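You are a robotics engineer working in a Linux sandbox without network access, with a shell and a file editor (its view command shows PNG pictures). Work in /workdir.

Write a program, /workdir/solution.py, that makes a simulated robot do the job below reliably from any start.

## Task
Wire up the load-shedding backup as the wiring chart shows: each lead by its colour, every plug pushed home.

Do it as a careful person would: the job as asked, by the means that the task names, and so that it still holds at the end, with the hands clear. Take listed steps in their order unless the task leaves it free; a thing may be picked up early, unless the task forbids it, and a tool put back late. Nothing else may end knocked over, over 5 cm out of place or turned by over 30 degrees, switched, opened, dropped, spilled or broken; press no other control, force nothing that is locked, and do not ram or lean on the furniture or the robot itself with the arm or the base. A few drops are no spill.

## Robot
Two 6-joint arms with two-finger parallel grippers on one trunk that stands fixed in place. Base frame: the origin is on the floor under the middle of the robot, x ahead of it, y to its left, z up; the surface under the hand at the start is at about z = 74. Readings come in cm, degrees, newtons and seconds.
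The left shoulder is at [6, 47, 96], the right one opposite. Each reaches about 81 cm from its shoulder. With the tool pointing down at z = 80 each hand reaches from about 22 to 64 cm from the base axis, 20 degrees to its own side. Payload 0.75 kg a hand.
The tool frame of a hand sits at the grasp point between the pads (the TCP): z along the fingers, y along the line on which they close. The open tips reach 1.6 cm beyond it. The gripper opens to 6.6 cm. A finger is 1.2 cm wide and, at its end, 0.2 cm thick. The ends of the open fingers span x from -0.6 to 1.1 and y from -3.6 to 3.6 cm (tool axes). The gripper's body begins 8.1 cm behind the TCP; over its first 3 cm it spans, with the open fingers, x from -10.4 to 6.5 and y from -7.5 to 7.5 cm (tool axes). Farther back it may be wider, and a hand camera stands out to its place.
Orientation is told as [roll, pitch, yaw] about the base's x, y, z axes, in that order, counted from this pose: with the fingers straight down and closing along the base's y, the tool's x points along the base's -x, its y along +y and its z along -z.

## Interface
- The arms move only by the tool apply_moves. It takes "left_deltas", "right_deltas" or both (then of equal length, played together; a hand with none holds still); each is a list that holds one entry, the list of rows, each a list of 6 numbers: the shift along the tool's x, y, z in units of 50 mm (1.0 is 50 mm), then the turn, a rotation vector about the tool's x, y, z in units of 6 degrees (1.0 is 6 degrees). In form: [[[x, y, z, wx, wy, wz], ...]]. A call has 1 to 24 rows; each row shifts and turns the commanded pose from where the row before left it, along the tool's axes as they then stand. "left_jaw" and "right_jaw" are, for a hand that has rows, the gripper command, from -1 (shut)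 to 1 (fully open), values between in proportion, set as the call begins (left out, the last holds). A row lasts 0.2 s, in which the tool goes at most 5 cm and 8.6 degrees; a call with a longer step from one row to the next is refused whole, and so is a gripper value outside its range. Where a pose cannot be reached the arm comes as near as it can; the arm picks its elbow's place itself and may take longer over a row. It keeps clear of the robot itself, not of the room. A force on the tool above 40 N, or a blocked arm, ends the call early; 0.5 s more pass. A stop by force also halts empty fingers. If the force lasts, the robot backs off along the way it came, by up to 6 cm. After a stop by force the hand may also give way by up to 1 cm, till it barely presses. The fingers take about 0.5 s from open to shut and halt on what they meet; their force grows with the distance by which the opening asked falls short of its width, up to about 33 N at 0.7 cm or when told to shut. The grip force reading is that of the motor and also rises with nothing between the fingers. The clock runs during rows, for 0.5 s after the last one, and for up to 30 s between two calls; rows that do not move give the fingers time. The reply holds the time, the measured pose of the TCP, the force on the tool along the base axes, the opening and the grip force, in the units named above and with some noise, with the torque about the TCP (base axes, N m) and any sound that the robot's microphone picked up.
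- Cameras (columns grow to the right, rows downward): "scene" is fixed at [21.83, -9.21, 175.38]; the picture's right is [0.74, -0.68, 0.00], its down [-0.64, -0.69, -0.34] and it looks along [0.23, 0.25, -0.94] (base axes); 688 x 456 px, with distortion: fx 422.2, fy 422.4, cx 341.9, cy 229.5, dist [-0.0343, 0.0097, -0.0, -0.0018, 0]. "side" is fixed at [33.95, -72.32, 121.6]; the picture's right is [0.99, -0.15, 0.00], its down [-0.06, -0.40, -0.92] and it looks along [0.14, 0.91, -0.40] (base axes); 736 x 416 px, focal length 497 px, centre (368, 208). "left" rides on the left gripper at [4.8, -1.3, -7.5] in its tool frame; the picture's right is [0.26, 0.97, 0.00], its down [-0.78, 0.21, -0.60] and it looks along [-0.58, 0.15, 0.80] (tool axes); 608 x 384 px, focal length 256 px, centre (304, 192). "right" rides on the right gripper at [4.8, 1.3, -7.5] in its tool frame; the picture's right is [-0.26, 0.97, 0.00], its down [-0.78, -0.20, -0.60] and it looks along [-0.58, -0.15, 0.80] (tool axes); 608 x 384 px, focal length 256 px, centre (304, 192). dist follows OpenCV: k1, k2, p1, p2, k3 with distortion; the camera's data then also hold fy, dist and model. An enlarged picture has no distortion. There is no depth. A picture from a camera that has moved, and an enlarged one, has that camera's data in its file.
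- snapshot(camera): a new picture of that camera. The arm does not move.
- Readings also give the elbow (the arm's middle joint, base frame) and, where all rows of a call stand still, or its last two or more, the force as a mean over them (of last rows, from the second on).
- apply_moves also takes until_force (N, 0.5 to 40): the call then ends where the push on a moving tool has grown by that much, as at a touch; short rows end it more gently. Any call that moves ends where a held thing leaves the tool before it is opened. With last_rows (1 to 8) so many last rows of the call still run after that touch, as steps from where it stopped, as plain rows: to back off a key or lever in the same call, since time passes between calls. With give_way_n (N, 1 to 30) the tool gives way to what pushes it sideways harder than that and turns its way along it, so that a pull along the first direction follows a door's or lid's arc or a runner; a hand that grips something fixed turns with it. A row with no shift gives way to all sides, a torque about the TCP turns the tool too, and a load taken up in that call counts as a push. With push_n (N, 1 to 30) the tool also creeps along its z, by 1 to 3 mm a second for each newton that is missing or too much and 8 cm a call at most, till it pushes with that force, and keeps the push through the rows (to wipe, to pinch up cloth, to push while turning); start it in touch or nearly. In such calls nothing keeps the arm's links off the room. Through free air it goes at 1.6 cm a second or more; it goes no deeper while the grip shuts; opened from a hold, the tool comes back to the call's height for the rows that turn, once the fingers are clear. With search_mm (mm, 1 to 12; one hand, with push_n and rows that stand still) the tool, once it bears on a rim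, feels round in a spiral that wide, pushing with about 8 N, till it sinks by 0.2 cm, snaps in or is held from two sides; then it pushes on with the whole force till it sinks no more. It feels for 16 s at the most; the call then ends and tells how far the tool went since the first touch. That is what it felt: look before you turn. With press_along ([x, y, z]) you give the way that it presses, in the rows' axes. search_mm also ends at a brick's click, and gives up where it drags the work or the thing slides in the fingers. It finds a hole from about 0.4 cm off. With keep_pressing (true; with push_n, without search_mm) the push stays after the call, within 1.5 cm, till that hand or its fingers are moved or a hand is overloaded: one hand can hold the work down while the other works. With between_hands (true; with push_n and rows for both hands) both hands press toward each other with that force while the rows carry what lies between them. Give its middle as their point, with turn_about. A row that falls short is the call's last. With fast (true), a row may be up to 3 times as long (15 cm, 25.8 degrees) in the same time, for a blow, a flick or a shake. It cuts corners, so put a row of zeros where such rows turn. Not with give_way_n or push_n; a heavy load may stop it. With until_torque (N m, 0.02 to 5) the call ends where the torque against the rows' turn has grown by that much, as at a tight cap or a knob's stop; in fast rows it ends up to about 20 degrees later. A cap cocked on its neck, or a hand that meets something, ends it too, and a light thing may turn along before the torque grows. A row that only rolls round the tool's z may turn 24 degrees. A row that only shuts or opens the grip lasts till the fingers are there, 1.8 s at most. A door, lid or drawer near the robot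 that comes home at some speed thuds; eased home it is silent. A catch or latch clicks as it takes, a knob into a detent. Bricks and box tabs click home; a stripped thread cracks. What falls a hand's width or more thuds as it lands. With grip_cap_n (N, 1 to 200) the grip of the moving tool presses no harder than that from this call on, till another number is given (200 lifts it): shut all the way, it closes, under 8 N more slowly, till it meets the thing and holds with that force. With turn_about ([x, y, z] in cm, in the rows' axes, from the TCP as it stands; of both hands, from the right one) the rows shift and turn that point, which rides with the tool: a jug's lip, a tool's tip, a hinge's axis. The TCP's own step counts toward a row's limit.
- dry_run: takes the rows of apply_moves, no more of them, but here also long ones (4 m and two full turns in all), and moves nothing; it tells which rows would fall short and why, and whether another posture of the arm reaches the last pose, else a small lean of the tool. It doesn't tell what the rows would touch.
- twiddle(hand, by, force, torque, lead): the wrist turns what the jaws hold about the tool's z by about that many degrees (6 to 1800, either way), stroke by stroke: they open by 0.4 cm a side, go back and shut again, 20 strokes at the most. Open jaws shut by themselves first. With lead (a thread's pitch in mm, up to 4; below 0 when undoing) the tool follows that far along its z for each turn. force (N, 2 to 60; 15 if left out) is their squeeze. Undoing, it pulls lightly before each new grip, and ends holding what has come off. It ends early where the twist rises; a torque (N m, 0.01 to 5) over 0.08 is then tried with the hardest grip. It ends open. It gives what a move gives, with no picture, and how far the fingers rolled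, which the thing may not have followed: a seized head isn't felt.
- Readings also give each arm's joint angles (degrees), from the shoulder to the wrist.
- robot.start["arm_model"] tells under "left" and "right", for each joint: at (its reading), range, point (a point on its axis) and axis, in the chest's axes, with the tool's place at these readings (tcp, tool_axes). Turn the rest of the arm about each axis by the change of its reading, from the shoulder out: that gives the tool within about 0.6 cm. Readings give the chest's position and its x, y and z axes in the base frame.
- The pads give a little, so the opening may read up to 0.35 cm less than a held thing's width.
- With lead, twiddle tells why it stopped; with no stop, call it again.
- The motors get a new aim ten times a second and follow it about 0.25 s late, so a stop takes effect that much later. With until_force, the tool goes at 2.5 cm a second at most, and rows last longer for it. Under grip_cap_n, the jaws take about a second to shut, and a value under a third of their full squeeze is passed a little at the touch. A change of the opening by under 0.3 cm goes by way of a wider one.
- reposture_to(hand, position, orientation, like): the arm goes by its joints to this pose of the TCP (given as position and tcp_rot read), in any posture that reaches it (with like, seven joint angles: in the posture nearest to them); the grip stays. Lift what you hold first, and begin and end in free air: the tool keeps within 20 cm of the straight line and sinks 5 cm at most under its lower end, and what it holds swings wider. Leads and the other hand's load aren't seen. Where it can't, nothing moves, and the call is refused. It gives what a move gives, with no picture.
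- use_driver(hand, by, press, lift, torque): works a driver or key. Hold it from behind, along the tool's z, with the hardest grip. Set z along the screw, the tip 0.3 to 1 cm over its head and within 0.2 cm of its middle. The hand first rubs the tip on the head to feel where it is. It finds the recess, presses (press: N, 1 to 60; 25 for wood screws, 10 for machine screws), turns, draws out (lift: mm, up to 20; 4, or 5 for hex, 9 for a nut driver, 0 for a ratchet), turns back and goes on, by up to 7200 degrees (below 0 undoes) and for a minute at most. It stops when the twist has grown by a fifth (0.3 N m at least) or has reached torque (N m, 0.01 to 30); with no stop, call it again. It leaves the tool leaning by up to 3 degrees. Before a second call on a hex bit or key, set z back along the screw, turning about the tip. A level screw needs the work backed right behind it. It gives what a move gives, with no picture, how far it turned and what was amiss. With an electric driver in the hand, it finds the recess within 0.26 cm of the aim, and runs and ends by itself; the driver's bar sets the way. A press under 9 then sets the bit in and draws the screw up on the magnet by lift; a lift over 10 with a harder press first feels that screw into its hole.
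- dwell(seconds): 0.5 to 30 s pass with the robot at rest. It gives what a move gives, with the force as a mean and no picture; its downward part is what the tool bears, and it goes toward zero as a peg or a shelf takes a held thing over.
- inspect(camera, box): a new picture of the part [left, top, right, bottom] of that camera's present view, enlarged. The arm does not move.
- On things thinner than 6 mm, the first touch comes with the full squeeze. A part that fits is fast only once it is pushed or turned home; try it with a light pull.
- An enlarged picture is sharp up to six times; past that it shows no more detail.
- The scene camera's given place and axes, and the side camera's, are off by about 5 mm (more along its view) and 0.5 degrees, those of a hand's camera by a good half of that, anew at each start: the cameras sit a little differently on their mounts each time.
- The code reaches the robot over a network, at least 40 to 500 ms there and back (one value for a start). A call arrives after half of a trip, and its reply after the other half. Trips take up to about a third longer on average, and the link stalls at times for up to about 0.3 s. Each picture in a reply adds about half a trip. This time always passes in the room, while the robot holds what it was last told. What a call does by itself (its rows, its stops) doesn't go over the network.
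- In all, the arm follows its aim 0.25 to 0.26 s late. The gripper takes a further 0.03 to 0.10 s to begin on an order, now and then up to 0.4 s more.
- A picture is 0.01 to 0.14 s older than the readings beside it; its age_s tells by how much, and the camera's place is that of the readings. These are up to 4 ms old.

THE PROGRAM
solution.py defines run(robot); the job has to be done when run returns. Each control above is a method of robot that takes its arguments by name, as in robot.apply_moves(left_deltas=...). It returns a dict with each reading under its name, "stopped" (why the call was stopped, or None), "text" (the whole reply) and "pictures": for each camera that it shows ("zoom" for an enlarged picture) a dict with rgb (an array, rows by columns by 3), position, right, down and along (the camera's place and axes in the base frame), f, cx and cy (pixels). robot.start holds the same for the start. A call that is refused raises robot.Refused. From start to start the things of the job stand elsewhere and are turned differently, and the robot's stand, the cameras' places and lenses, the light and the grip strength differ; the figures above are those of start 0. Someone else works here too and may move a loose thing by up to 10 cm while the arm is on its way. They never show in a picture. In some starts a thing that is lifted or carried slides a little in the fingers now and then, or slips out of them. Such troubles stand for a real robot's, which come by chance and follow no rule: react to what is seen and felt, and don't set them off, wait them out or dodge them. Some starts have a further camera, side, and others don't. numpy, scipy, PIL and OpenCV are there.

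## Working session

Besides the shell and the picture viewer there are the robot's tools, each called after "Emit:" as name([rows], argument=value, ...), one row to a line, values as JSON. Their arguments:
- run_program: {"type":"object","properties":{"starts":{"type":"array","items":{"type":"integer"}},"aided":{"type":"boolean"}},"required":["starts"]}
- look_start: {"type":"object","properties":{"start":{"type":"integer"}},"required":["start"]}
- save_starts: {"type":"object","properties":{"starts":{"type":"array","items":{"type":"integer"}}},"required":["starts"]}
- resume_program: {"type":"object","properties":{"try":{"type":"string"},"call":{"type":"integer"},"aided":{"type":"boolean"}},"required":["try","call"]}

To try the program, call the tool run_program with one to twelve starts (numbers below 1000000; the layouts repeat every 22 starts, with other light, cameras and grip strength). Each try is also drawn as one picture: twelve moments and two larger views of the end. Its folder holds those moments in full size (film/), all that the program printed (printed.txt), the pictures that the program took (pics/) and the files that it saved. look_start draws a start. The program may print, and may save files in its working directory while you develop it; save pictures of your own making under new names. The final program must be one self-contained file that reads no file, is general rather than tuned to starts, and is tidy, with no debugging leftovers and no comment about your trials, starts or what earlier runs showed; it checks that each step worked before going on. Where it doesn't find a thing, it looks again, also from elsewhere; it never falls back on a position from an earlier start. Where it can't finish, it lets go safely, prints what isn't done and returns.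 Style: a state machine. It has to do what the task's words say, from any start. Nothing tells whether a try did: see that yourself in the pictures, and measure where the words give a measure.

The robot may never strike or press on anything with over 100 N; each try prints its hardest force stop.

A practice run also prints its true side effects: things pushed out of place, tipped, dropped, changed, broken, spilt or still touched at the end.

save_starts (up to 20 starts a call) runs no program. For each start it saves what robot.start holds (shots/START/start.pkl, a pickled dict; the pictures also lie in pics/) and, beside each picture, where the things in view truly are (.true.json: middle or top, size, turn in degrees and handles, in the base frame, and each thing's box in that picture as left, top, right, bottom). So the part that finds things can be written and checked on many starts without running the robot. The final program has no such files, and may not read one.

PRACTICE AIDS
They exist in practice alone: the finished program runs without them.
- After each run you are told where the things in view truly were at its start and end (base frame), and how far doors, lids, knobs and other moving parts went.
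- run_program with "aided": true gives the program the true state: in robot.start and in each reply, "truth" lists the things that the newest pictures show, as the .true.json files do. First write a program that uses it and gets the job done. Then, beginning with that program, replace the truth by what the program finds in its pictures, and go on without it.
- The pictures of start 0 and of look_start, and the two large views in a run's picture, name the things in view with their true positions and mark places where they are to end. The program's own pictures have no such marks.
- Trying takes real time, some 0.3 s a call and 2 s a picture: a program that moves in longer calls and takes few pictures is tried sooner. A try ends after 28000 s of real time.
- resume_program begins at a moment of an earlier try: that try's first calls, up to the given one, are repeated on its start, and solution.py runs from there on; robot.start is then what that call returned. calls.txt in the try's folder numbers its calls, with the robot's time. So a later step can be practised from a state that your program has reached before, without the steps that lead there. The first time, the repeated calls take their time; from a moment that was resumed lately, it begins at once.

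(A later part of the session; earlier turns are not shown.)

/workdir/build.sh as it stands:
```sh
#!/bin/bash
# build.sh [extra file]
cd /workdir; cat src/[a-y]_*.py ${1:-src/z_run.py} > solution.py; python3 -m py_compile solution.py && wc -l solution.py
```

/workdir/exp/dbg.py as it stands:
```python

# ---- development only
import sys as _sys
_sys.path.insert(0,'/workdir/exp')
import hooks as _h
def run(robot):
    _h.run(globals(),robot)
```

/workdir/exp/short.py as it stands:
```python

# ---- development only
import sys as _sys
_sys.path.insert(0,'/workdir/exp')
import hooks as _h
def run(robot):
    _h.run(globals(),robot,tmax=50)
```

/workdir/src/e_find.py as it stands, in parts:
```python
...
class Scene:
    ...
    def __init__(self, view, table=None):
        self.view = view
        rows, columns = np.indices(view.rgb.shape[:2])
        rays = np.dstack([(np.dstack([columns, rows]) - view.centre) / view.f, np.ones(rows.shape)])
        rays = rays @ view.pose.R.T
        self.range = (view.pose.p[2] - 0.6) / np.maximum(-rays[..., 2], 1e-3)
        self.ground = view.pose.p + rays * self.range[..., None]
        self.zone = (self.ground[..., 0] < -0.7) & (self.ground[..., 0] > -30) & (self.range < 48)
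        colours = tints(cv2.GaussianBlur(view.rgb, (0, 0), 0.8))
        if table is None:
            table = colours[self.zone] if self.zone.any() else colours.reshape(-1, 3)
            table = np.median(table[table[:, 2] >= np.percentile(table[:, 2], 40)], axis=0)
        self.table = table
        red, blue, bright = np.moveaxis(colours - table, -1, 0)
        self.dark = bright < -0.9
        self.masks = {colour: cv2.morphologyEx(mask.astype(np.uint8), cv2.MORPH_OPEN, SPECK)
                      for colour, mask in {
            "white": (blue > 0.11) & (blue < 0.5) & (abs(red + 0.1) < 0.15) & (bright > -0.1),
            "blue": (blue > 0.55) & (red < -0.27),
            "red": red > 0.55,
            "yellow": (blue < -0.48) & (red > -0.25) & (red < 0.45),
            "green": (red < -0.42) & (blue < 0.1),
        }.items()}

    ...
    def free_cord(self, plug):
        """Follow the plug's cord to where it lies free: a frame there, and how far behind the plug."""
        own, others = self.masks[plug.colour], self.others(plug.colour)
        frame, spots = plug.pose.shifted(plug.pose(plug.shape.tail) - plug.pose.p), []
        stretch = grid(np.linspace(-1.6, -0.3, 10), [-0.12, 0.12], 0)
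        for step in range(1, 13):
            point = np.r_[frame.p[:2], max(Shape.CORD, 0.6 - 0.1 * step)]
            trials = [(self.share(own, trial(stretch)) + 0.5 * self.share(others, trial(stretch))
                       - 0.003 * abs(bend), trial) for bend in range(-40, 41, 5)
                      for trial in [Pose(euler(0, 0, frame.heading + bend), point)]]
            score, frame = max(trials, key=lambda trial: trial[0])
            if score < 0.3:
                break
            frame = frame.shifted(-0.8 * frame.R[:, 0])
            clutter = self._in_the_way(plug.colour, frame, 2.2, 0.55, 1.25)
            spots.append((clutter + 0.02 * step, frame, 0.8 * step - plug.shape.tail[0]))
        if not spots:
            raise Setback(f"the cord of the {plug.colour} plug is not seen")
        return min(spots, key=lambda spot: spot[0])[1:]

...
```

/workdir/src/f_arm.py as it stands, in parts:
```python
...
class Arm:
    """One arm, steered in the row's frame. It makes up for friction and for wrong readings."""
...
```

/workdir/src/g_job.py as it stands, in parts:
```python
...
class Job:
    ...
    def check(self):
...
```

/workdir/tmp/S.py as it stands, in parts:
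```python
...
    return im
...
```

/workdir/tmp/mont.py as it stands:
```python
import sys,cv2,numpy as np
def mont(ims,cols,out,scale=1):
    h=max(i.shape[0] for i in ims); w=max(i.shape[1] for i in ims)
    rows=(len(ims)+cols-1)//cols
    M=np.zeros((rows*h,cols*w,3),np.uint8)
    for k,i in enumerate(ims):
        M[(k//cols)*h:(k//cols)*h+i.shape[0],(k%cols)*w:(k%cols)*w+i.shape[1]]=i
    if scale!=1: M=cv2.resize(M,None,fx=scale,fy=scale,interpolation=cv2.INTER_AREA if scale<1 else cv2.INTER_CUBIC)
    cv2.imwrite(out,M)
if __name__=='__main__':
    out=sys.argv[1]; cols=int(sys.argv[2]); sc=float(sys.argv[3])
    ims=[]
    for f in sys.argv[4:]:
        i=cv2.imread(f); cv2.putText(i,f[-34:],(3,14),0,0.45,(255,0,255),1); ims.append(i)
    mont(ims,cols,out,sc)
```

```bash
        self.view_from(arm, self.watch_pose(seat(errand.socket).p[1]))
        return self.judge(arm, errand.socket) or self.choose

    def judge(self, arm, socket):
        """Note whether the socket's plug is home; returns the state that mends it if it is only loose."""
        colour = next(colour for colour in WIRING if socket in WIRING[colour])
        gap = self.gap_at(arm, socket)
        if gap is not None and gap < 0.25:
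            self.home.add(socket)
            self.failures_in_a_row[colour] = 0
            return None
        print(f"The {colour} plug is not home in {socket}.")
        self.home.discard(socket)
        self.troubles[colour] += 1
        self.checked = False
        if gap is None or self.troubles[colour] >= PATIENCE:
            return None
        self.errand = Errand(Sighting(colour, shape_for(socket), seat(socket).shifted(-gap * AHEAD)), socket)
        return self.regrip

    def regrip(self):
        """Take hold again of a plug that hangs in its socket."""
        errand = self.errand
        way = self.way_home(errand.plug.pose, errand.socket)
        if not way:
            raise Setback(f"no hand reaches {errand.socket}")
        errand.arm, errand.pitch = arm, pitch = way
        hand = errand.plug.pose @ errand.grasp(pitch)
        self.view_from(arm, self.watch_pose(hand.p[1]))
        arm.go(drawn_back(hand, 0, 5.0), opening=errand.shape.width + CLEARANCE)
        arm.go(drawn_back(hand, 0, 3.6), pace=0.5)
        for distance in (1.9, 0.7, 0):
            arm.glide(drawn_back(hand, 0, distance))
        arm.grip(0)
        errand.held = errand.grasp(pitch).inverse()
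        if not errand.holds():
            raise Setback(f"the fingers shut to {arm.width} cm, not on the {errand.colour} plug")
        return self.push

    def check(self):
        """Look along the row at every plug that should be home."""
        for name, device in DEVICES.items():
            sockets = [socket for socket in SOCKETS if socket in self.home and socket.startswith(name)]
            if sockets:
                arm = max(self.arms, key=lambda arm: (device.y - arm.offset[1]) * arm.outward)
                self.view_from(arm, self.watch_pose(device.y))
            for socket in sockets:
                mend = self.judge(arm, socket)
                if mend:
                    return mend
        for arm in self.arms:
            arm.sounds.clear()
        self.checked = not self.open_leads()
        return self.choose

    def recover(self):
        """After a setback: lay down what the hand holds, rise and choose afresh."""
        errand, arm = self.errand, self.active
        arm.aim = arm.read
        if errand:
            self.troubles[errand.colour] += 1
            self.failures_in_a_row[errand.colour] += 1
        if errand and errand.held:
            here, held, errand.held = arm.pose, errand.held, None
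            if here.p[2] > 3 and arm.width > 0.12:
                back = here.shifted([min(-10 - here.p[0], 0), 0, 0])
                arm.go(back, pace=1.0)
                down = arm.upright([*back.p[:2], TIP_REACH + 1.2], heading_of(back))
                arm.go(down, pace=1.0)
                self.forget(errand.plug)
            arm.grip(arm.width + CLEARANCE)
        self.rise(arm)
        return self.choose

    def finish(self):
        """Hands clear of everything."""
        self.park(self.active)
        return None

    def work(self):
        state = self.find_row
        for _ in range(600):
            try:
                state = state()
            except Setback as setback:
                print(f"Setback: {setback}.")
                state = self.recover
            if state is None:
                break
        for colour in WIRING:
            for socket in self.empty_sockets(colour):
                print(f"Not done: the {colour} lead is not plugged into {socket}.")
E
cat > exp/hooks.py <<'E'
import numpy as np, cv2, pickle, os, functools, traceback, time
from scipy.spatial.transform import Rotation
STATES='find_row survey choose plan stage locate pick pick_cord carry put_down align push release regrip check recover finish'.split()
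def run(G,robot,tmax=1100,**kw):
    fh=open('trace.txt','w')
    def print(*a): fh.write(' '.join(map(str,a))+'\n'); fh.flush()
    G['print']=print
    np.set_printoptions(suppress=True,precision=2,linewidth=200)
    Job,Arm,Outline,Fronts,Scene=G['Job'],G['Arm'],G['Outline'],G['Fronts'],G['Scene']
    os.makedirs('dbg',exist_ok=True); st={'n':0,'state':'','calls':0,'panel':0,'sup':0}; LOG=[]
    f2=lambda a:'['+' '.join('%.2f'%v for v in a)+']'
    f1=lambda a:'['+' '.join('%.1f'%v for v in a)+']'
    ang=lambda P:Rotation.from_matrix(P.R).as_euler('xyz',degrees=True)
    def wrap(cls,name):
        def deco(g):
            f=getattr(cls,name); setattr(cls,name,functools.wraps(f)(lambda *a,**k:g(f,*a,**k)))
        return deco
    for name in [n for n in STATES if hasattr(Job,n)]:
        def g(f,self,name=name):
            st['state']=name; e=self.errand; t=max(a.reply['time_s'] for a in self.arms)
            if t>tmax and name=='choose': print('TMAX'); return self.finish
            if name=='locate': print(f'== {e.plug.colour} -> {e.socket} at',f1(e.plug.middle[:2]),'h %.0f'%e.plug.pose.heading,'t',t,'call',st['calls'],'CORD' if e.by_cord else '')
            elif name in('pick','pick_cord'): print(' '+name,e.arm.side,e.pitch,'at',f1(e.plug.middle),'h %.0f sc %.2f'%(e.plug.pose.heading,e.plug.score),'SHIFT to '+f1(e.place.p[:2])+' h %.0f'%e.place.heading if e.place else '','pic',st['n'])
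            elif name=='carry' and (e.by_cord or not e.holds()): print('   width',e.arm.width)
            elif name not in('choose','align','carry','push','release','plan','put_down'): print('--',name,'t',t,'pic',st['n'])
            return f(self)
        wrap(Job,name)(g)
    def save(v): cv2.imwrite(f'dbg/{v.n:03d}.jpg',v.im,[cv2.IMWRITE_JPEG_QUALITY,85])
    @wrap(Arm,'look')
    def _(f,self,*a,**k):
        v=f(self,*a,**k); st['n']+=1; st['calls']+=1; v.n=st['n']; v.im=np.ascontiguousarray(v.rgb[...,::-1]).copy()
        cv2.putText(v.im,f"{v.n} {st['state']} {self.side}",(3,378),0,.5,(255,0,255)); save(v); j=st['job']; e=j.errand
        LOG.append(dict(n=v.n,call=st['calls'],state=st['state'],side=self.side,rgb=cv2.imencode('.png',v.rgb)[1],f=v.f,c=v.centre,R=v.pose.R,p=v.pose.p,tR=self.pose.R,tp=self.pose.p,w=self.width,q=self.angles,fits=[],tint=self.table_tint,home=set(j.home),socket=e and e.socket,colour=e and e.colour))
        return v
    @wrap(Job,'take_bearings')
    def _(f,self,arm,v,*a,**k):
        p0=arm.pose; r=f(self,arm,v,*a,**k); LOG[v.n-1].update(R2=v.pose.R,p2=v.pose.p,agree=st['panel'])
        if st['state']=='align': print('   bear n%d'%st['panel'],f2(arm.pose.p-p0.p),'pic',v.n)
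        return r
    @wrap(Outline,'fit')
    def _(f,self,pose,prior,spread,*a,**k):
        P,s=f(self,pose,prior,spread,*a,**k); v=self.view
        LOG[v.n-1]['fits'].append((self.shape.kind,pose.R,pose.p,P.R,P.p,s,v.pose.R,v.pose.p))
        if s>.45 or st['state'] not in('survey','locate'):
            for part in (self.shape.body,self.shape.boot): cv2.polylines(v.im,[(self._hull(part,P)[1]*16).round().astype(np.int32)],True,(255,0,255),1,cv2.LINE_AA,4)
            cv2.putText(v.im,'%.2f'%s,tuple((v.project(P.p)+[15,0]).astype(int).tolist()),0,.45,(255,255,0)); save(v)
        st['sup']=s; st['fit']=P
        return P,s
    @wrap(Outline,'best_fit')
    def _(f,self,*a,**k):
        r=f(self,*a,**k); st['sup']=r[1]; return r
    @wrap(Scene,'free_cord')
    def _(f,self,plug,*a,**k):
        r=f(self,plug,*a,**k); v=self.view
        cv2.polylines(v.im,[v.project(r[0](np.array([[-1,-1,0],[1,-1,0],[1,1,0],[-1,1,0]])*[.6,.9,0])).round().astype(np.int32)],True,(0,255,255),1); save(v)
        print('   cord at',f1(r[0].p[:2]),'h %.0f behind %.1f'%(r[0].heading,r[1])); return r
    @wrap(Scene,'entangled')
    def _(f,self,plug,*a,**k):
        r=f(self,plug,*a,**k)
        if r: print('   ENTANGLED',r,'pic',st['n'])
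        return r
    @wrap(Fronts,'fit')
    def _(f,self,*a,**k):
        r=f(self,*a,**k); st['panel']=r[2]; return r
    @wrap(Job,'measure_hold')
    def _(f,self,*a,**k):
        e=self.errand
        try: return f(self,*a,**k)
        finally:
            d=e.shape.grasp(e.pitch)@e.held; P=e.arm.pose@e.held
            print('   hold s%.2f'%st['sup'],f2(d.p),'pitch %.0f'%ang(d)[1],'nose',f2(P([e.shape.nose,0,0])-G['seat'](e.socket).p),f1(ang(P)),'pic',st['n'])
    @wrap(Job,'gap_at')
    def _(f,self,arm,socket,*a,**k):
        r=f(self,arm,socket,*a,**k); LOG[-1]['socket']=socket; print('   gap',socket,r if r is None else '%.2f'%r,'n%d s%.2f'%(st['panel'],st['sup']),'pic',st['n']); return r
    @wrap(Arm,'press')
    def _(f,self,*a,**k):
        e=st['job'].errand; e0=self.pose.p-e.hand_for(0).p if e.held else self.pose.p; p0=self.pose.p; t0=self.reply['time_s']; r=f(self,*a,**k)
        print('   press',a[1:],'from',f2(e0),'went',f2(self.pose.p-p0),'SNAP' if r else 'no','%.0fs'%(self.reply['time_s']-t0),'q45',self.angles[4:6],'' if r else (self.reply['stopped'] or '')[:120],[l for l in self.reply['text'].split('\n') if 'heard' in l and l.strip()!='heard: snap'] or ''); return r
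    @wrap(Arm,'_send')
    def _(f,self,aims,*a,**k):
        n=len(self.sounds); r=f(self,aims,*a,**k); st['calls']+=(len(aims)+23)//24
        if self.sounds[n:] and 'push_n' not in k: print('   !!',st['state'],self.sounds[n:],'call',st['calls'])
        return r
    @wrap(Arm,'_follow')
    def _(f,self,aims,*a,**k):
        try: return f(self,aims,*a,**k)
        except G['Setback']:
            print('   miss',st['state'],f2(aims[-1].minus(self.read)),'at',f1(self.pose.p),'rows',len(aims),'q',self.angles,'|',' '.join(l for l in self.reply['text'].split('\n') if not l.startswith(('left_','right_','chest','time_s')))[:300]); raise
    st['job']=j=Job(robot); t0=time.process_time()
    try: j.work()
    except Exception: print(traceback.format_exc()[-1200:])
    finally: print('END t',max(a.reply['time_s'] for a in j.arms),'pics',st['n'],'cpu %.0f'%(time.process_time()-t0),'home',len(j.home)); pickle.dump(LOG,open('log.pkl','wb'))
E
cat >> tmp/S.py <<'E'
def logview(e,corrected=True):
    v=View.__new__(View); v.rgb=cv2.imdecode(e['rgb'],1); v.f=e['f']; v.centre=e['c']
    v.pose=v.read=Pose(e['R2'],e['p2']) if corrected and 'R2' in e else Pose(e['R'],e['p']); return v
def maskim(sc):
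    im=np.zeros_like(sc.view.rgb); im[sc.dark]=50
    for c,v in dict(white=(255,255,255),blue=(255,80,0),red=(0,0,255),yellow=(0,255,255),green=(0,200,0)).items(): im[sc.masks[c]>0]=v
    return im
def getlog(d): return pickle.load(open(glob.glob(f'/workdir/runs/{d}*/log.pkl')[0],'rb'))
E
sed -i 's/O=Outline(view,shape)$/O=Outline(view,shape,0)/' tmp/S.py
./build.sh exp/dbg.py && cat > tmp/t_ent.py <<'E'
import sys; sys.path.insert(0,'/workdir/tmp')
from S import *
L=getlog('017_start2'); ims=[]
for n in (10,17,26,35,52,61,69,82,91,95,99):
    v=logview(L[n-1]); sc=Scene(v); im=np.ascontiguousarray(v.rgb[...,::-1]); t=time.time()
    for c in WIRING:
        for p in sc.plugs(c,sorted({SOCKETS[s][1] for s in WIRING[c]})):
            draw(v,p.shape,p.pose,im=im)
            try: f,b=sc.free_cord(p); cv2.polylines(im,[v.project(f(np.array([[-1,-1,0],[1,-1,0],[1,1,0],[-1,1,0]])*[.6,.9,0])).round().astype(np.int32)],True,(0,255,255),1)
            except Setback: b=0
            print(n,c,p.shape.kind,p.middle,'%.2f'%p.score,sc.entangled(p),'%.1f'%b,'%.1fs'%(time.time()-t))
    if n in(10,26,69,82,91,95): ims+=[im[:260],maskim(sc)[:260]]
mont(ims,4,'/workdir/tmp/m.png',0.75)
E
python3 tmp/t_ent.py
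```

```text
1444 solution.py
10 white usb-c [-10.31  31.77  -0.23] 0.94 False 4.6 0.4s
10 white usb-c [-6.62 21.44 -1.36] 0.67 True 0.0 0.4s
10 blue barrel [-14.44  23.58  -0.26] 0.97 False 4.6 0.6s
10 blue barrel [-9.82 35.87 -0.53] 0.97 False 6.2 0.7s
10 red barrel [-14.65  10.13   0.30] 0.84 True 0.0 0.8s
17 white usb-c [-9.47 31.39  0.27] 1.00 False 5.4 0.4s
17 blue barrel [-10.66  33.48   0.41] 0.96 False 6.2 0.5s
26 white usb-a [-6.28 21.77  0.06] 0.99 False 4.6 0.2s
35 blue barrel [-11.34   4.53   0.22] 1.00 True 8.6 0.1s
35 red barrel [-13.27  10.11   0.03] 1.00 False 6.2 0.3s
35 red barrel [-7.70  0.90  0.53] 0.98 False 4.6 0.3s
52 yellow network [-10.31 -32.94   0.26] 0.98 True 5.4 0.2s
52 yellow network [-10.88 -23.57   0.55] 0.96 False 4.6 0.2s
52 green network [-11.94 -10.16   0.25] 1.00 True 0.0 0.5s
52 green network [-11.58 -19.39   0.34] 1.00 False 4.6 0.5s
61 blue barrel [-5.27  6.71  0.55] 0.91 True 5.4 0.7s
61 green network [-12.03 -11.38  -0.26] 1.00 False 5.4 0.9s
69 yellow network [-11.18 -23.44   0.78] 0.98 True 5.4 0.2s
69 yellow network [-10.60 -32.52   0.43] 0.96 True 4.6 0.2s
82 yellow network [ -9.69 -20.00   0.50] 0.95 False 4.6 0.1s
82 green network [ -4.01 -23.20   0.33] 0.97 False 7.0 0.3s
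82 green network [ -9.63 -14.22   1.05] 0.89 True 8.6 0.4s
91 blue barrel [-9.91 34.49  0.07] 0.99 False 4.6 0.4s
95 blue barrel [-3.46  8.97  0.21] 0.93 False 4.6 0.2s
99 blue barrel [-11.05   2.94   0.05] 0.96 False 4.6 0.5s
```

View /workdir/tmp/m.png

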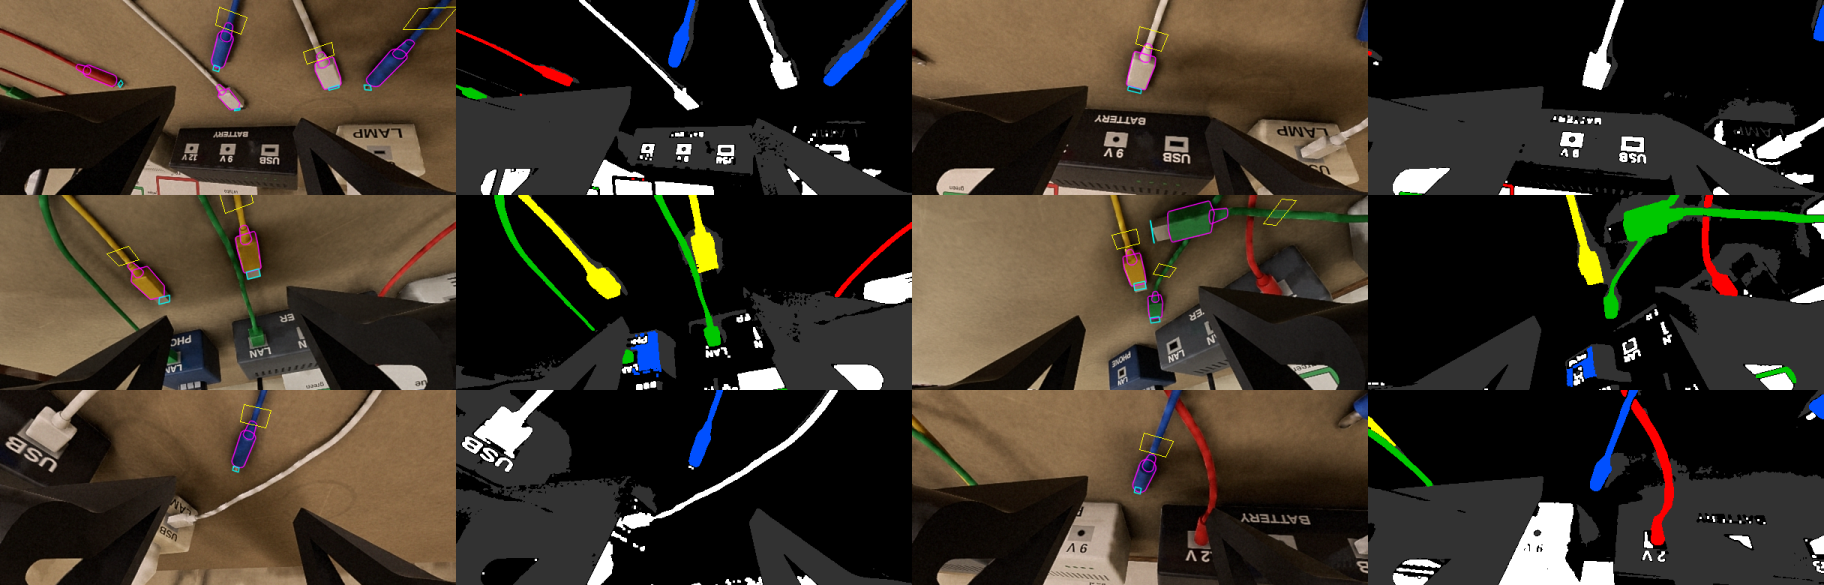

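```bash
cd /workdir && sed -i 's/self.dark = bright < -0.9/self.dark = bright < -1.15/; s/point = np.r_\[frame.p\[:2\], max(Shape.CORD, 0.6 - 0.1 \* step)\]/point = np.r_[frame.p[:2], plug.middle[2] - min(0.08 * step, 0.35)]/' src/e_find.py && sed 's/_h.run(globals(),robot)/_h.run(globals(),robot,tmax=170)/' exp/dbg.py > exp/short.py; ./build.sh exp/short.py
```

```text
1444 solution.py
```

Emit:
run_program(starts=[4,18,13])

```text
start 4: the program ran to its end; ended at 186 s after 111 calls; force stops 0; side effects: none; picture: runs/019_start4/film.png
truly, at the start (base frame, cm): blue lead middle [36.0, 23.6, 74.3]; blue plug middle [48.2, 26.1, 74.6], turned -97.0 degrees; blue plug middle [46.7, 17.1, 74.6], turned -103.0 degrees; white lead middle [36.3, 18.7, 74.2]; white plug middle [48.7, 21.1, 74.4], turned -101.0 degrees; white plug middle [46.4, 12.1, 74.5], turned -98.0 degrees; red lead middle [26.8, 9.8, 74.3]; red plug middle [36.7, 17.8, 74.7], turned -75.0 degrees; red plug middle [39.4, 7.6, 74.6], turned -76.0 degrees; green lead middle [25.6, -6.8, 74.2]; green plug middle [38.1, -8.7, 74.6], turned -120.0 degrees; green plug middle [33.5, -16.7, 74.6], turned -120.0 degrees; yellow lead middle [33.6, -24.1, 74.3]; yellow plug middle [46.2, -25.9, 74.6], turned -119.0 degrees; yellow plug middle [41.6, -33.9, 74.6], turned -119.0 degrees
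truly, at the end (base frame, cm): blue lead middle [36.7, 26.8, 74.4]; blue plug middle [48.0, 26.3, 74.6], turned -112.0 degrees; blue plug middle [47.0, 18.7, 74.6], turned -121.0 degrees; white lead middle [39.4, 27.1, 75.1]; white plug middle [52.5, 36.5, 77.8], turned -90.0 degrees; white plug middle [45.9, 12.8, 74.5], turned -130.0 degrees; red lead middle [27.6, 12.3, 74.2]; red plug middle [38.3, 21.3, 74.6], turned -75.0 degrees; red plug middle [39.5, 7.5, 74.6], turned -81.0 degrees; green lead middle [25.6, -6.8, 74.2]; green plug middle [38.1, -8.7, 74.6], turned -120.0 degrees; green plug middle [33.5, -16.7, 74.6], turned -120.0 degrees; yellow lead middle [33.6, -24.1, 74.3]; yellow plug middle [46.2, -25.9, 74.6], turned -119.0 degrees; yellow plug middle [41.6, -33.9, 74.6], turned -119.0 degrees

start 18: the program ran to its end; ended at 185 s after 125 calls; force stops 0; side effects: none; picture: runs/019_start18/film.png
truly, at the start (base frame, cm): blue lead middle [28.8, 47.9, 74.2]; blue plug middle [41.2, 49.8, 74.6], turned -103.0 degrees; blue plug middle [39.1, 40.8, 74.6], turned -103.0 degrees; white lead middle [27.3, 33.4, 74.2]; white plug middle [39.6, 32.2, 74.4], turned -117.0 degrees; white plug middle [35.5, 24.0, 74.5], turned -117.0 degrees; red lead middle [27.3, 7.9, 74.2]; red plug middle [35.6, 17.2, 74.6], turned -64.0 degrees; red plug middle [39.7, 9.0, 74.6], turned -64.0 degrees; green lead middle [30.7, -11.2, 74.3]; green plug middle [37.7, -0.7, 74.6], turned -55.0 degrees; green plug middle [43.0, -8.2, 74.6], turned -55.0 degrees; yellow lead middle [31.9, -32.4, 74.3]; yellow plug middle [38.3, -21.5, 74.6], turned -52.0 degrees; yellow plug middle [44.0, -28.7, 74.6], turned -52.0 degrees
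truly, at the end (base frame, cm): blue lead middle [28.8, 47.9, 74.2]; blue plug middle [41.2, 49.8, 74.6], turned -103.0 degrees; blue plug middle [39.2, 40.8, 74.6], turned -103.0 degrees; white lead middle [32.8, 40.5, 75.3]; white plug middle [47.5, 46.5, 77.8], turned -90.0 degrees; white plug middle [36.2, 25.0, 74.5], turned -144.0 degrees; red lead middle [27.3, 7.9, 74.2]; red plug middle [35.6, 17.2, 74.6], turned -64.0 degrees; red plug middle [39.7, 9.0, 74.6], turned -64.0 degrees; green lead middle [30.7, -11.2, 74.3]; green plug middle [37.7, -0.7, 74.6], turned -55.0 degrees; green plug middle [43.0, -8.2, 74.6], turned -55.0 degrees; yellow lead middle [31.9, -32.4, 74.3]; yellow plug middle [38.3, -21.5, 74.6], turned -52.0 degrees; yellow plug middle [44.0, -28.7, 74.6], turned -52.0 degrees

start 13: the program ran to its end; ended at 219 s after 131 calls; force stops 0; side effects: none; picture: runs/019_start13/film.png
truly, at the start (base frame, cm): blue lead middle [34.1, 29.8, 74.2]; blue plug middle [46.6, 29.5, 74.6], turned -112.0 degrees; blue plug middle [43.0, 21.0, 74.6], turned -112.0 degrees; white lead middle [30.8, 21.4, 74.3]; white plug middle [41.4, 26.7, 74.4], turned -92.0 degrees; white plug middle [43.2, 16.3, 74.5], turned -93.0 degrees; red lead middle [35.5, 4.9, 74.2]; red plug middle [47.9, 5.9, 74.6], turned -107.0 degrees; red plug middle [45.3, -2.9, 74.6], turned -107.0 degrees; green lead middle [28.4, -20.8, 74.2]; green plug middle [40.4, -16.7, 74.6], turned -93.0 degrees; green plug middle [40.0, -25.9, 74.6], turned -93.0 degrees; yellow lead middle [36.6, -34.2, 74.3]; yellow plug middle [49.3, -34.0, 74.6], turned -110.0 degrees; yellow plug middle [46.0, -42.7, 74.6], turned -110.0 degrees
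truly, at the end (base frame, cm): blue lead middle [34.1, 29.8, 74.2]; blue plug middle [46.6, 29.5, 74.6], turned -112.0 degrees; blue plug middle [43.0, 21.0, 74.6], turned -112.0 degrees; white lead middle [30.8, 21.4, 74.3]; white plug middle [41.4, 26.7, 74.4], turned -92.0 degrees; white plug middle [43.2, 16.3, 74.5], turned -93.0 degrees; red lead middle [42.9, -5.6, 75.7]; red plug middle [52.6, 7.5, 77.7], turned -90.0 degrees; red plug middle [52.6, -18.5, 77.8], turned -90.0 degrees; green lead middle [28.4, -20.8, 74.2]; green plug middle [40.4, -16.7, 74.6], turned -93.0 degrees; green plug middle [40.0, -25.9, 74.6], turned -93.0 degrees; yellow lead middle [40.1, -20.2, 75.3]; yellow plug middle [52.8, -9.0, 77.8], turned -90.0 degrees; yellow plug middle [44.6, -38.1, 74.6], turned -149.0 degrees
```

```bash
cd /workdir; tail -n 70 runs/019_start*/trace.txt | cut -c1-330
```

```text
==> runs/019_start13/trace.txt <==
-- find_row t 0.0 pic 0
-- survey t 17.4 pic 6
== red -> ROUTER 12 V at [-9.1 -0.5] h -19 t 30.4 call 22 
== red -> ROUTER 12 V at [-8.5 3.1] h -17 t 37.2 call 25 
 pick right -28 at [-8.7 3.1 0.4] h -17 sc 1.00  pic 11
   bear n62 [-0.01 0.12 -0.34] pic 13
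   hold s1.00 [-0.03 0.00 0.03] pitch -2 nose [-2.05 -0.09 4.82] [-1.4 0.3 1.1] pic 14
   bear n25 [-0.01 0.03 -0.01] pic 15
   hold s1.00 [-0.02 0.01 0.05] pitch -3 nose [-1.40 0.03 0.09] [0.1 -0.6 0.4] pic 16
   press (20, 6) from [-0.20 -0.04 0.00] went [1.39 0.17 -0.15] SNAP 4s q45 [-22.2  37.7]  
   gap ROUTER 12 V 0.02 n76 s1.00 pic 18
== red -> BATTERY 12 V at [-5.9 11.9] h -15 t 78.8 call 52 
-- stage t 85.0 pic 19
== red -> BATTERY 12 V at [-7.4 8.8] h 42 t 87.2 call 57 
 pick right -24 at [-6.3 11.1 -0.2] h 44 sc 1.00 SHIFT to [-9.7 12.6] h 25 pic 21
== red -> BATTERY 12 V at [-11.0 12.0] h 25 t 116.5 call 72 
== red -> BATTERY 12 V at [-11.5 10.4] h 49 t 123.0 call 75 
 pick left -24 at [-11.5 10.4 0.3] h 48 sc 1.00  pic 24
   bear n45 [0.50 0.85 -0.32] pic 26
   hold s0.94 [0.46 0.02 -0.09] pitch 1 nose [-1.52 1.17 3.82] [3.3 2.5 2.1] pic 27
   bear n21 [-0.15 -0.13 -0.03] pic 28
   hold s0.83 [0.56 0.03 -0.13] pitch -1 nose [-1.30 -0.13 -0.02] [-0.4 -1.3 -0.7] pic 29
   press (20, 6) from [-0.16 -0.01 0.07] went [1.40 -0.22 -0.30] SNAP 6s q45 [-13.7  56.2]  
   gap BATTERY 12 V -0.03 n63 s1.00 pic 31
== yellow -> FIBRE LAN at [-5.2 -27.6] h -23 t 166.2 call 102 
 pick right -28 at [-5.0 -28.0 0.4] h -20 sc 0.98  pic 32
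   bear n48 [-0.13 0.19 -0.32] pic 34
   hold s0.98 [-0.12 -0.04 0.03] pitch -1 nose [-2.41 -0.67 4.35] [-2.0 -0.3 -1.9] pic 35
   bear n15 [0.01 0.02 0.03] pic 36
   hold s1.00 [-0.17 -0.03 0.05] pitch -0 nose [-1.36 0.02 0.10] [-0.0 1.0 -0.0] pic 37
   press (20, 6) from [-0.14 -0.01 0.05] went [1.58 0.12 -0.16] SNAP 6s q45 [-23.5  47.2]  
   gap FIBRE LAN 0.03 n50 s1.00 pic 39
TMAX
-- finish t 214.9 pic 39
Not done: the white lead is not plugged into LAMP USB.
Not done: the white lead is not plugged into BATTERY USB.
Not done: the blue lead is not plugged into BATTERY 9 V.
Not done: the blue lead is not plugged into FIBRE 9 V.
Not done: the yellow lead is not plugged into ROUTER WAN.
Not done: the green lead is not plugged into ROUTER LAN.
Not done: the green lead is not plugged into PHONE LAN.
END t 218.6 pics 39 cpu 12 home 3

==> runs/019_start18/trace.txt <==
-- find_row t 0.0 pic 0
-- survey t 17.6 pic 7
== white -> LAMP USB at [-10.6 23.1] h -27 t 34.9 call 26 
 pick left -16 at [-10.4 22.8 -0.5] h -28 sc 0.99  pic 12
   bear n1 [0.00 0.00 0.00] pic 14
   bear n0 [0.00 0.00 0.00] pic 15
Setback: the front of LAMP USB is not seen.
-- recover t 54.1 pic 15
-- survey t 61.7 pic 15
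-- stage t 63.6 pic 16
== white -> LAMP USB at [-9.9 37.5] h 5 t 66.5 call 48 
 pick left -8 at [-10.6 36.9 0.3] h 4 sc 1.00 SHIFT to [-8.1 26.4] h 0 pic 18
== white -> LAMP USB at [-9.5 26.4] h 0 t 89.3 call 62 
 pick left -16 at [-10.1 25.9 0.5] h -15 sc 0.99  pic 20
   bear n0 [0.00 0.00 0.00] pic 22
   bear n2 [0.00 0.00 0.00] pic 23
Setback: the front of LAMP USB is not seen.
-- recover t 107.3 pic 23
-- survey t 115.0 pic 23
-- stage t 117.0 pic 24
== white -> LAMP USB at [-10.0 37.3] h 5 t 119.4 call 84 CORD
   cord at [-13.7 36.5] h 5 behind 4.6
 pick_cord left -8 at [-10.5 36.8 0.2] h 5 sc 0.98 SHIFT to [-8.1 26.4] h 0 pic 26
   press (2,) from [-13.71 36.47 2.12] went [0.02 -0.01 -0.04] no 2s q45 [-17.8  15.5]  
   width 0.19
== white -> LAMP USB at [-9.5 26.4] h 0 t 143.8 call 97 
 pick left -16 at [-8.3 26.2 0.1] h -11 sc 1.00  pic 27
   bear n16 [-0.04 0.38 -0.40] pic 29
   hold s0.83 [0.06 0.04 -0.06] pitch -1 nose [-2.00 0.32 5.13] [-0.3 0.8 0.4] pic 30
   bear n9 [0.16 0.00 0.11] pic 31
   hold s1.00 [-0.05 0.01 0.03] pitch 0 nose [-1.22 -0.03 0.12] [0.2 0.3 -0.5] pic 32
   press (20, 6) from [-0.23 0.07 -0.08] went [0.98 -0.04 0.04] SNAP 7s q45 [-2.1 30.2]  
   gap LAMP USB 0.05 n30 s0.87 pic 34
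TMAX
-- finish t 182.8 pic 34
Not done: the white lead is not plugged into BATTERY USB.
Not done: the blue lead is not plugged into BATTERY 9 V.
Not done: the blue lead is not plugged into FIBRE 9 V.
Not done: the red lead is not plugged into BATTERY 12 V.
Not done: the red lead is not plugged into ROUTER 12 V.
Not done: the yellow lead is not plugged into FIBRE LAN.
Not done: the yellow lead is not plugged into ROUTER WAN.
Not done: the green lead is not plugged into ROUTER LAN.
Not done: the green lead is not plugged into PHONE LAN.
END t 185.2 pics 34 cpu 16 home 1

==> runs/019_start4/trace.txt <==
-- find_row t 0.0 pic 0
-- survey t 17.9 pic 6
== white -> LAMP USB at [-4.8 21.8] h -13 t 39.4 call 27 
 pick left -28 at [-5.2 22.1 0.3] h -12 sc 1.00  pic 12
   bear n16 [-0.04 -0.08 -0.38] pic 14
   hold s0.56 [-0.21 0.00 -0.17] pitch 0 nose [-2.25 -0.17 5.47] [0.0 1.2 0.8] pic 15
Setback: the white plug is not seen between the fingers.
-- recover t 63.1 pic 15
-- survey t 72.2 pic 15
== white -> LAMP USB at [-9.3 37.8] h 20 t 75.0 call 47 
 pick left -28 at [-9.5 37.6 0.2] h 20 sc 1.00  pic 17
   bear n23 [-0.18 -0.02 -0.25] pic 19
   hold s0.46 [-0.07 0.00 0.05] pitch 0 nose [-2.00 0.36 6.04] [0.4 -0.5 0.5] pic 20
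Setback: the white plug is not seen between the fingers.
-- recover t 96.8 pic 20
-- survey t 106.0 pic 20
-- stage t 107.8 pic 21
== white -> LAMP USB at [-9.2 37.8] h 21 t 110.2 call 68 CORD
   cord at [-12.4 36.6] h 21 behind 4.6
 pick_cord left -8 at [-9.4 37.8 0.1] h 21 sc 1.00 SHIFT to [-8.1 43.0] h 0 pic 23
   press (2,) from [-12.67 36.77 2.00] went [0.10 -0.02 -0.26] no 2s q45 [-11.2  28.3]  
   width 0.26
== white -> LAMP USB at [-9.5 43.0] h 0 t 137.0 call 81 
== white -> LAMP USB at [-9.7 43.8] h 27 t 138.5 call 83 
 pick left -24 at [-9.8 43.9 0.2] h 27 sc 1.00  pic 25
   bear n20 [-0.15 0.14 -0.24] pic 27
   hold s0.60 [0.07 0.01 -0.12] pitch 0 nose [-2.08 0.20 4.95] [0.0 1.5 -0.3] pic 28
   bear n15 [-0.05 -0.08 0.00] pic 29
   hold s0.85 [-0.06 0.01 -0.07] pitch 2 nose [-1.44 -0.08 0.19] [0.4 1.4 0.5] pic 30
   press (20, 6) from [-0.27 -0.04 -0.01] went [0.89 -0.02 -0.02] SNAP 6s q45 [-18.3  20.7]  
   gap LAMP USB -0.01 n26 s0.91 pic 32
TMAX
-- finish t 182.7 pic 32
Not done: the white lead is not plugged into BATTERY USB.
Not done: the blue lead is not plugged into BATTERY 9 V.
Not done: the blue lead is not plugged into FIBRE 9 V.
Not done: the red lead is not plugged into BATTERY 12 V.
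Not done: the red lead is not plugged into ROUTER 12 V.
Not done: the yellow lead is not plugged into FIBRE LAN.
Not done: the yellow lead is not plugged into ROUTER WAN.
Not done: the green lead is not plugged into ROUTER LAN.
Not done: the green lead is not plugged into PHONE LAN.
END t 185.7 pics 32 cpu 14 home 1
```

```bash
cd /workdir && python3 tmp/mont.py tmp/m.png 4 0.7 runs/019_start18/dbg/{014,015,029,030,031,034}.jpg runs/019_start4/dbg/{014,015,020,030,023,032}.jpg runs/019_start13/dbg/{021,027,029,017}.jpg
```

```text
(no output)
```

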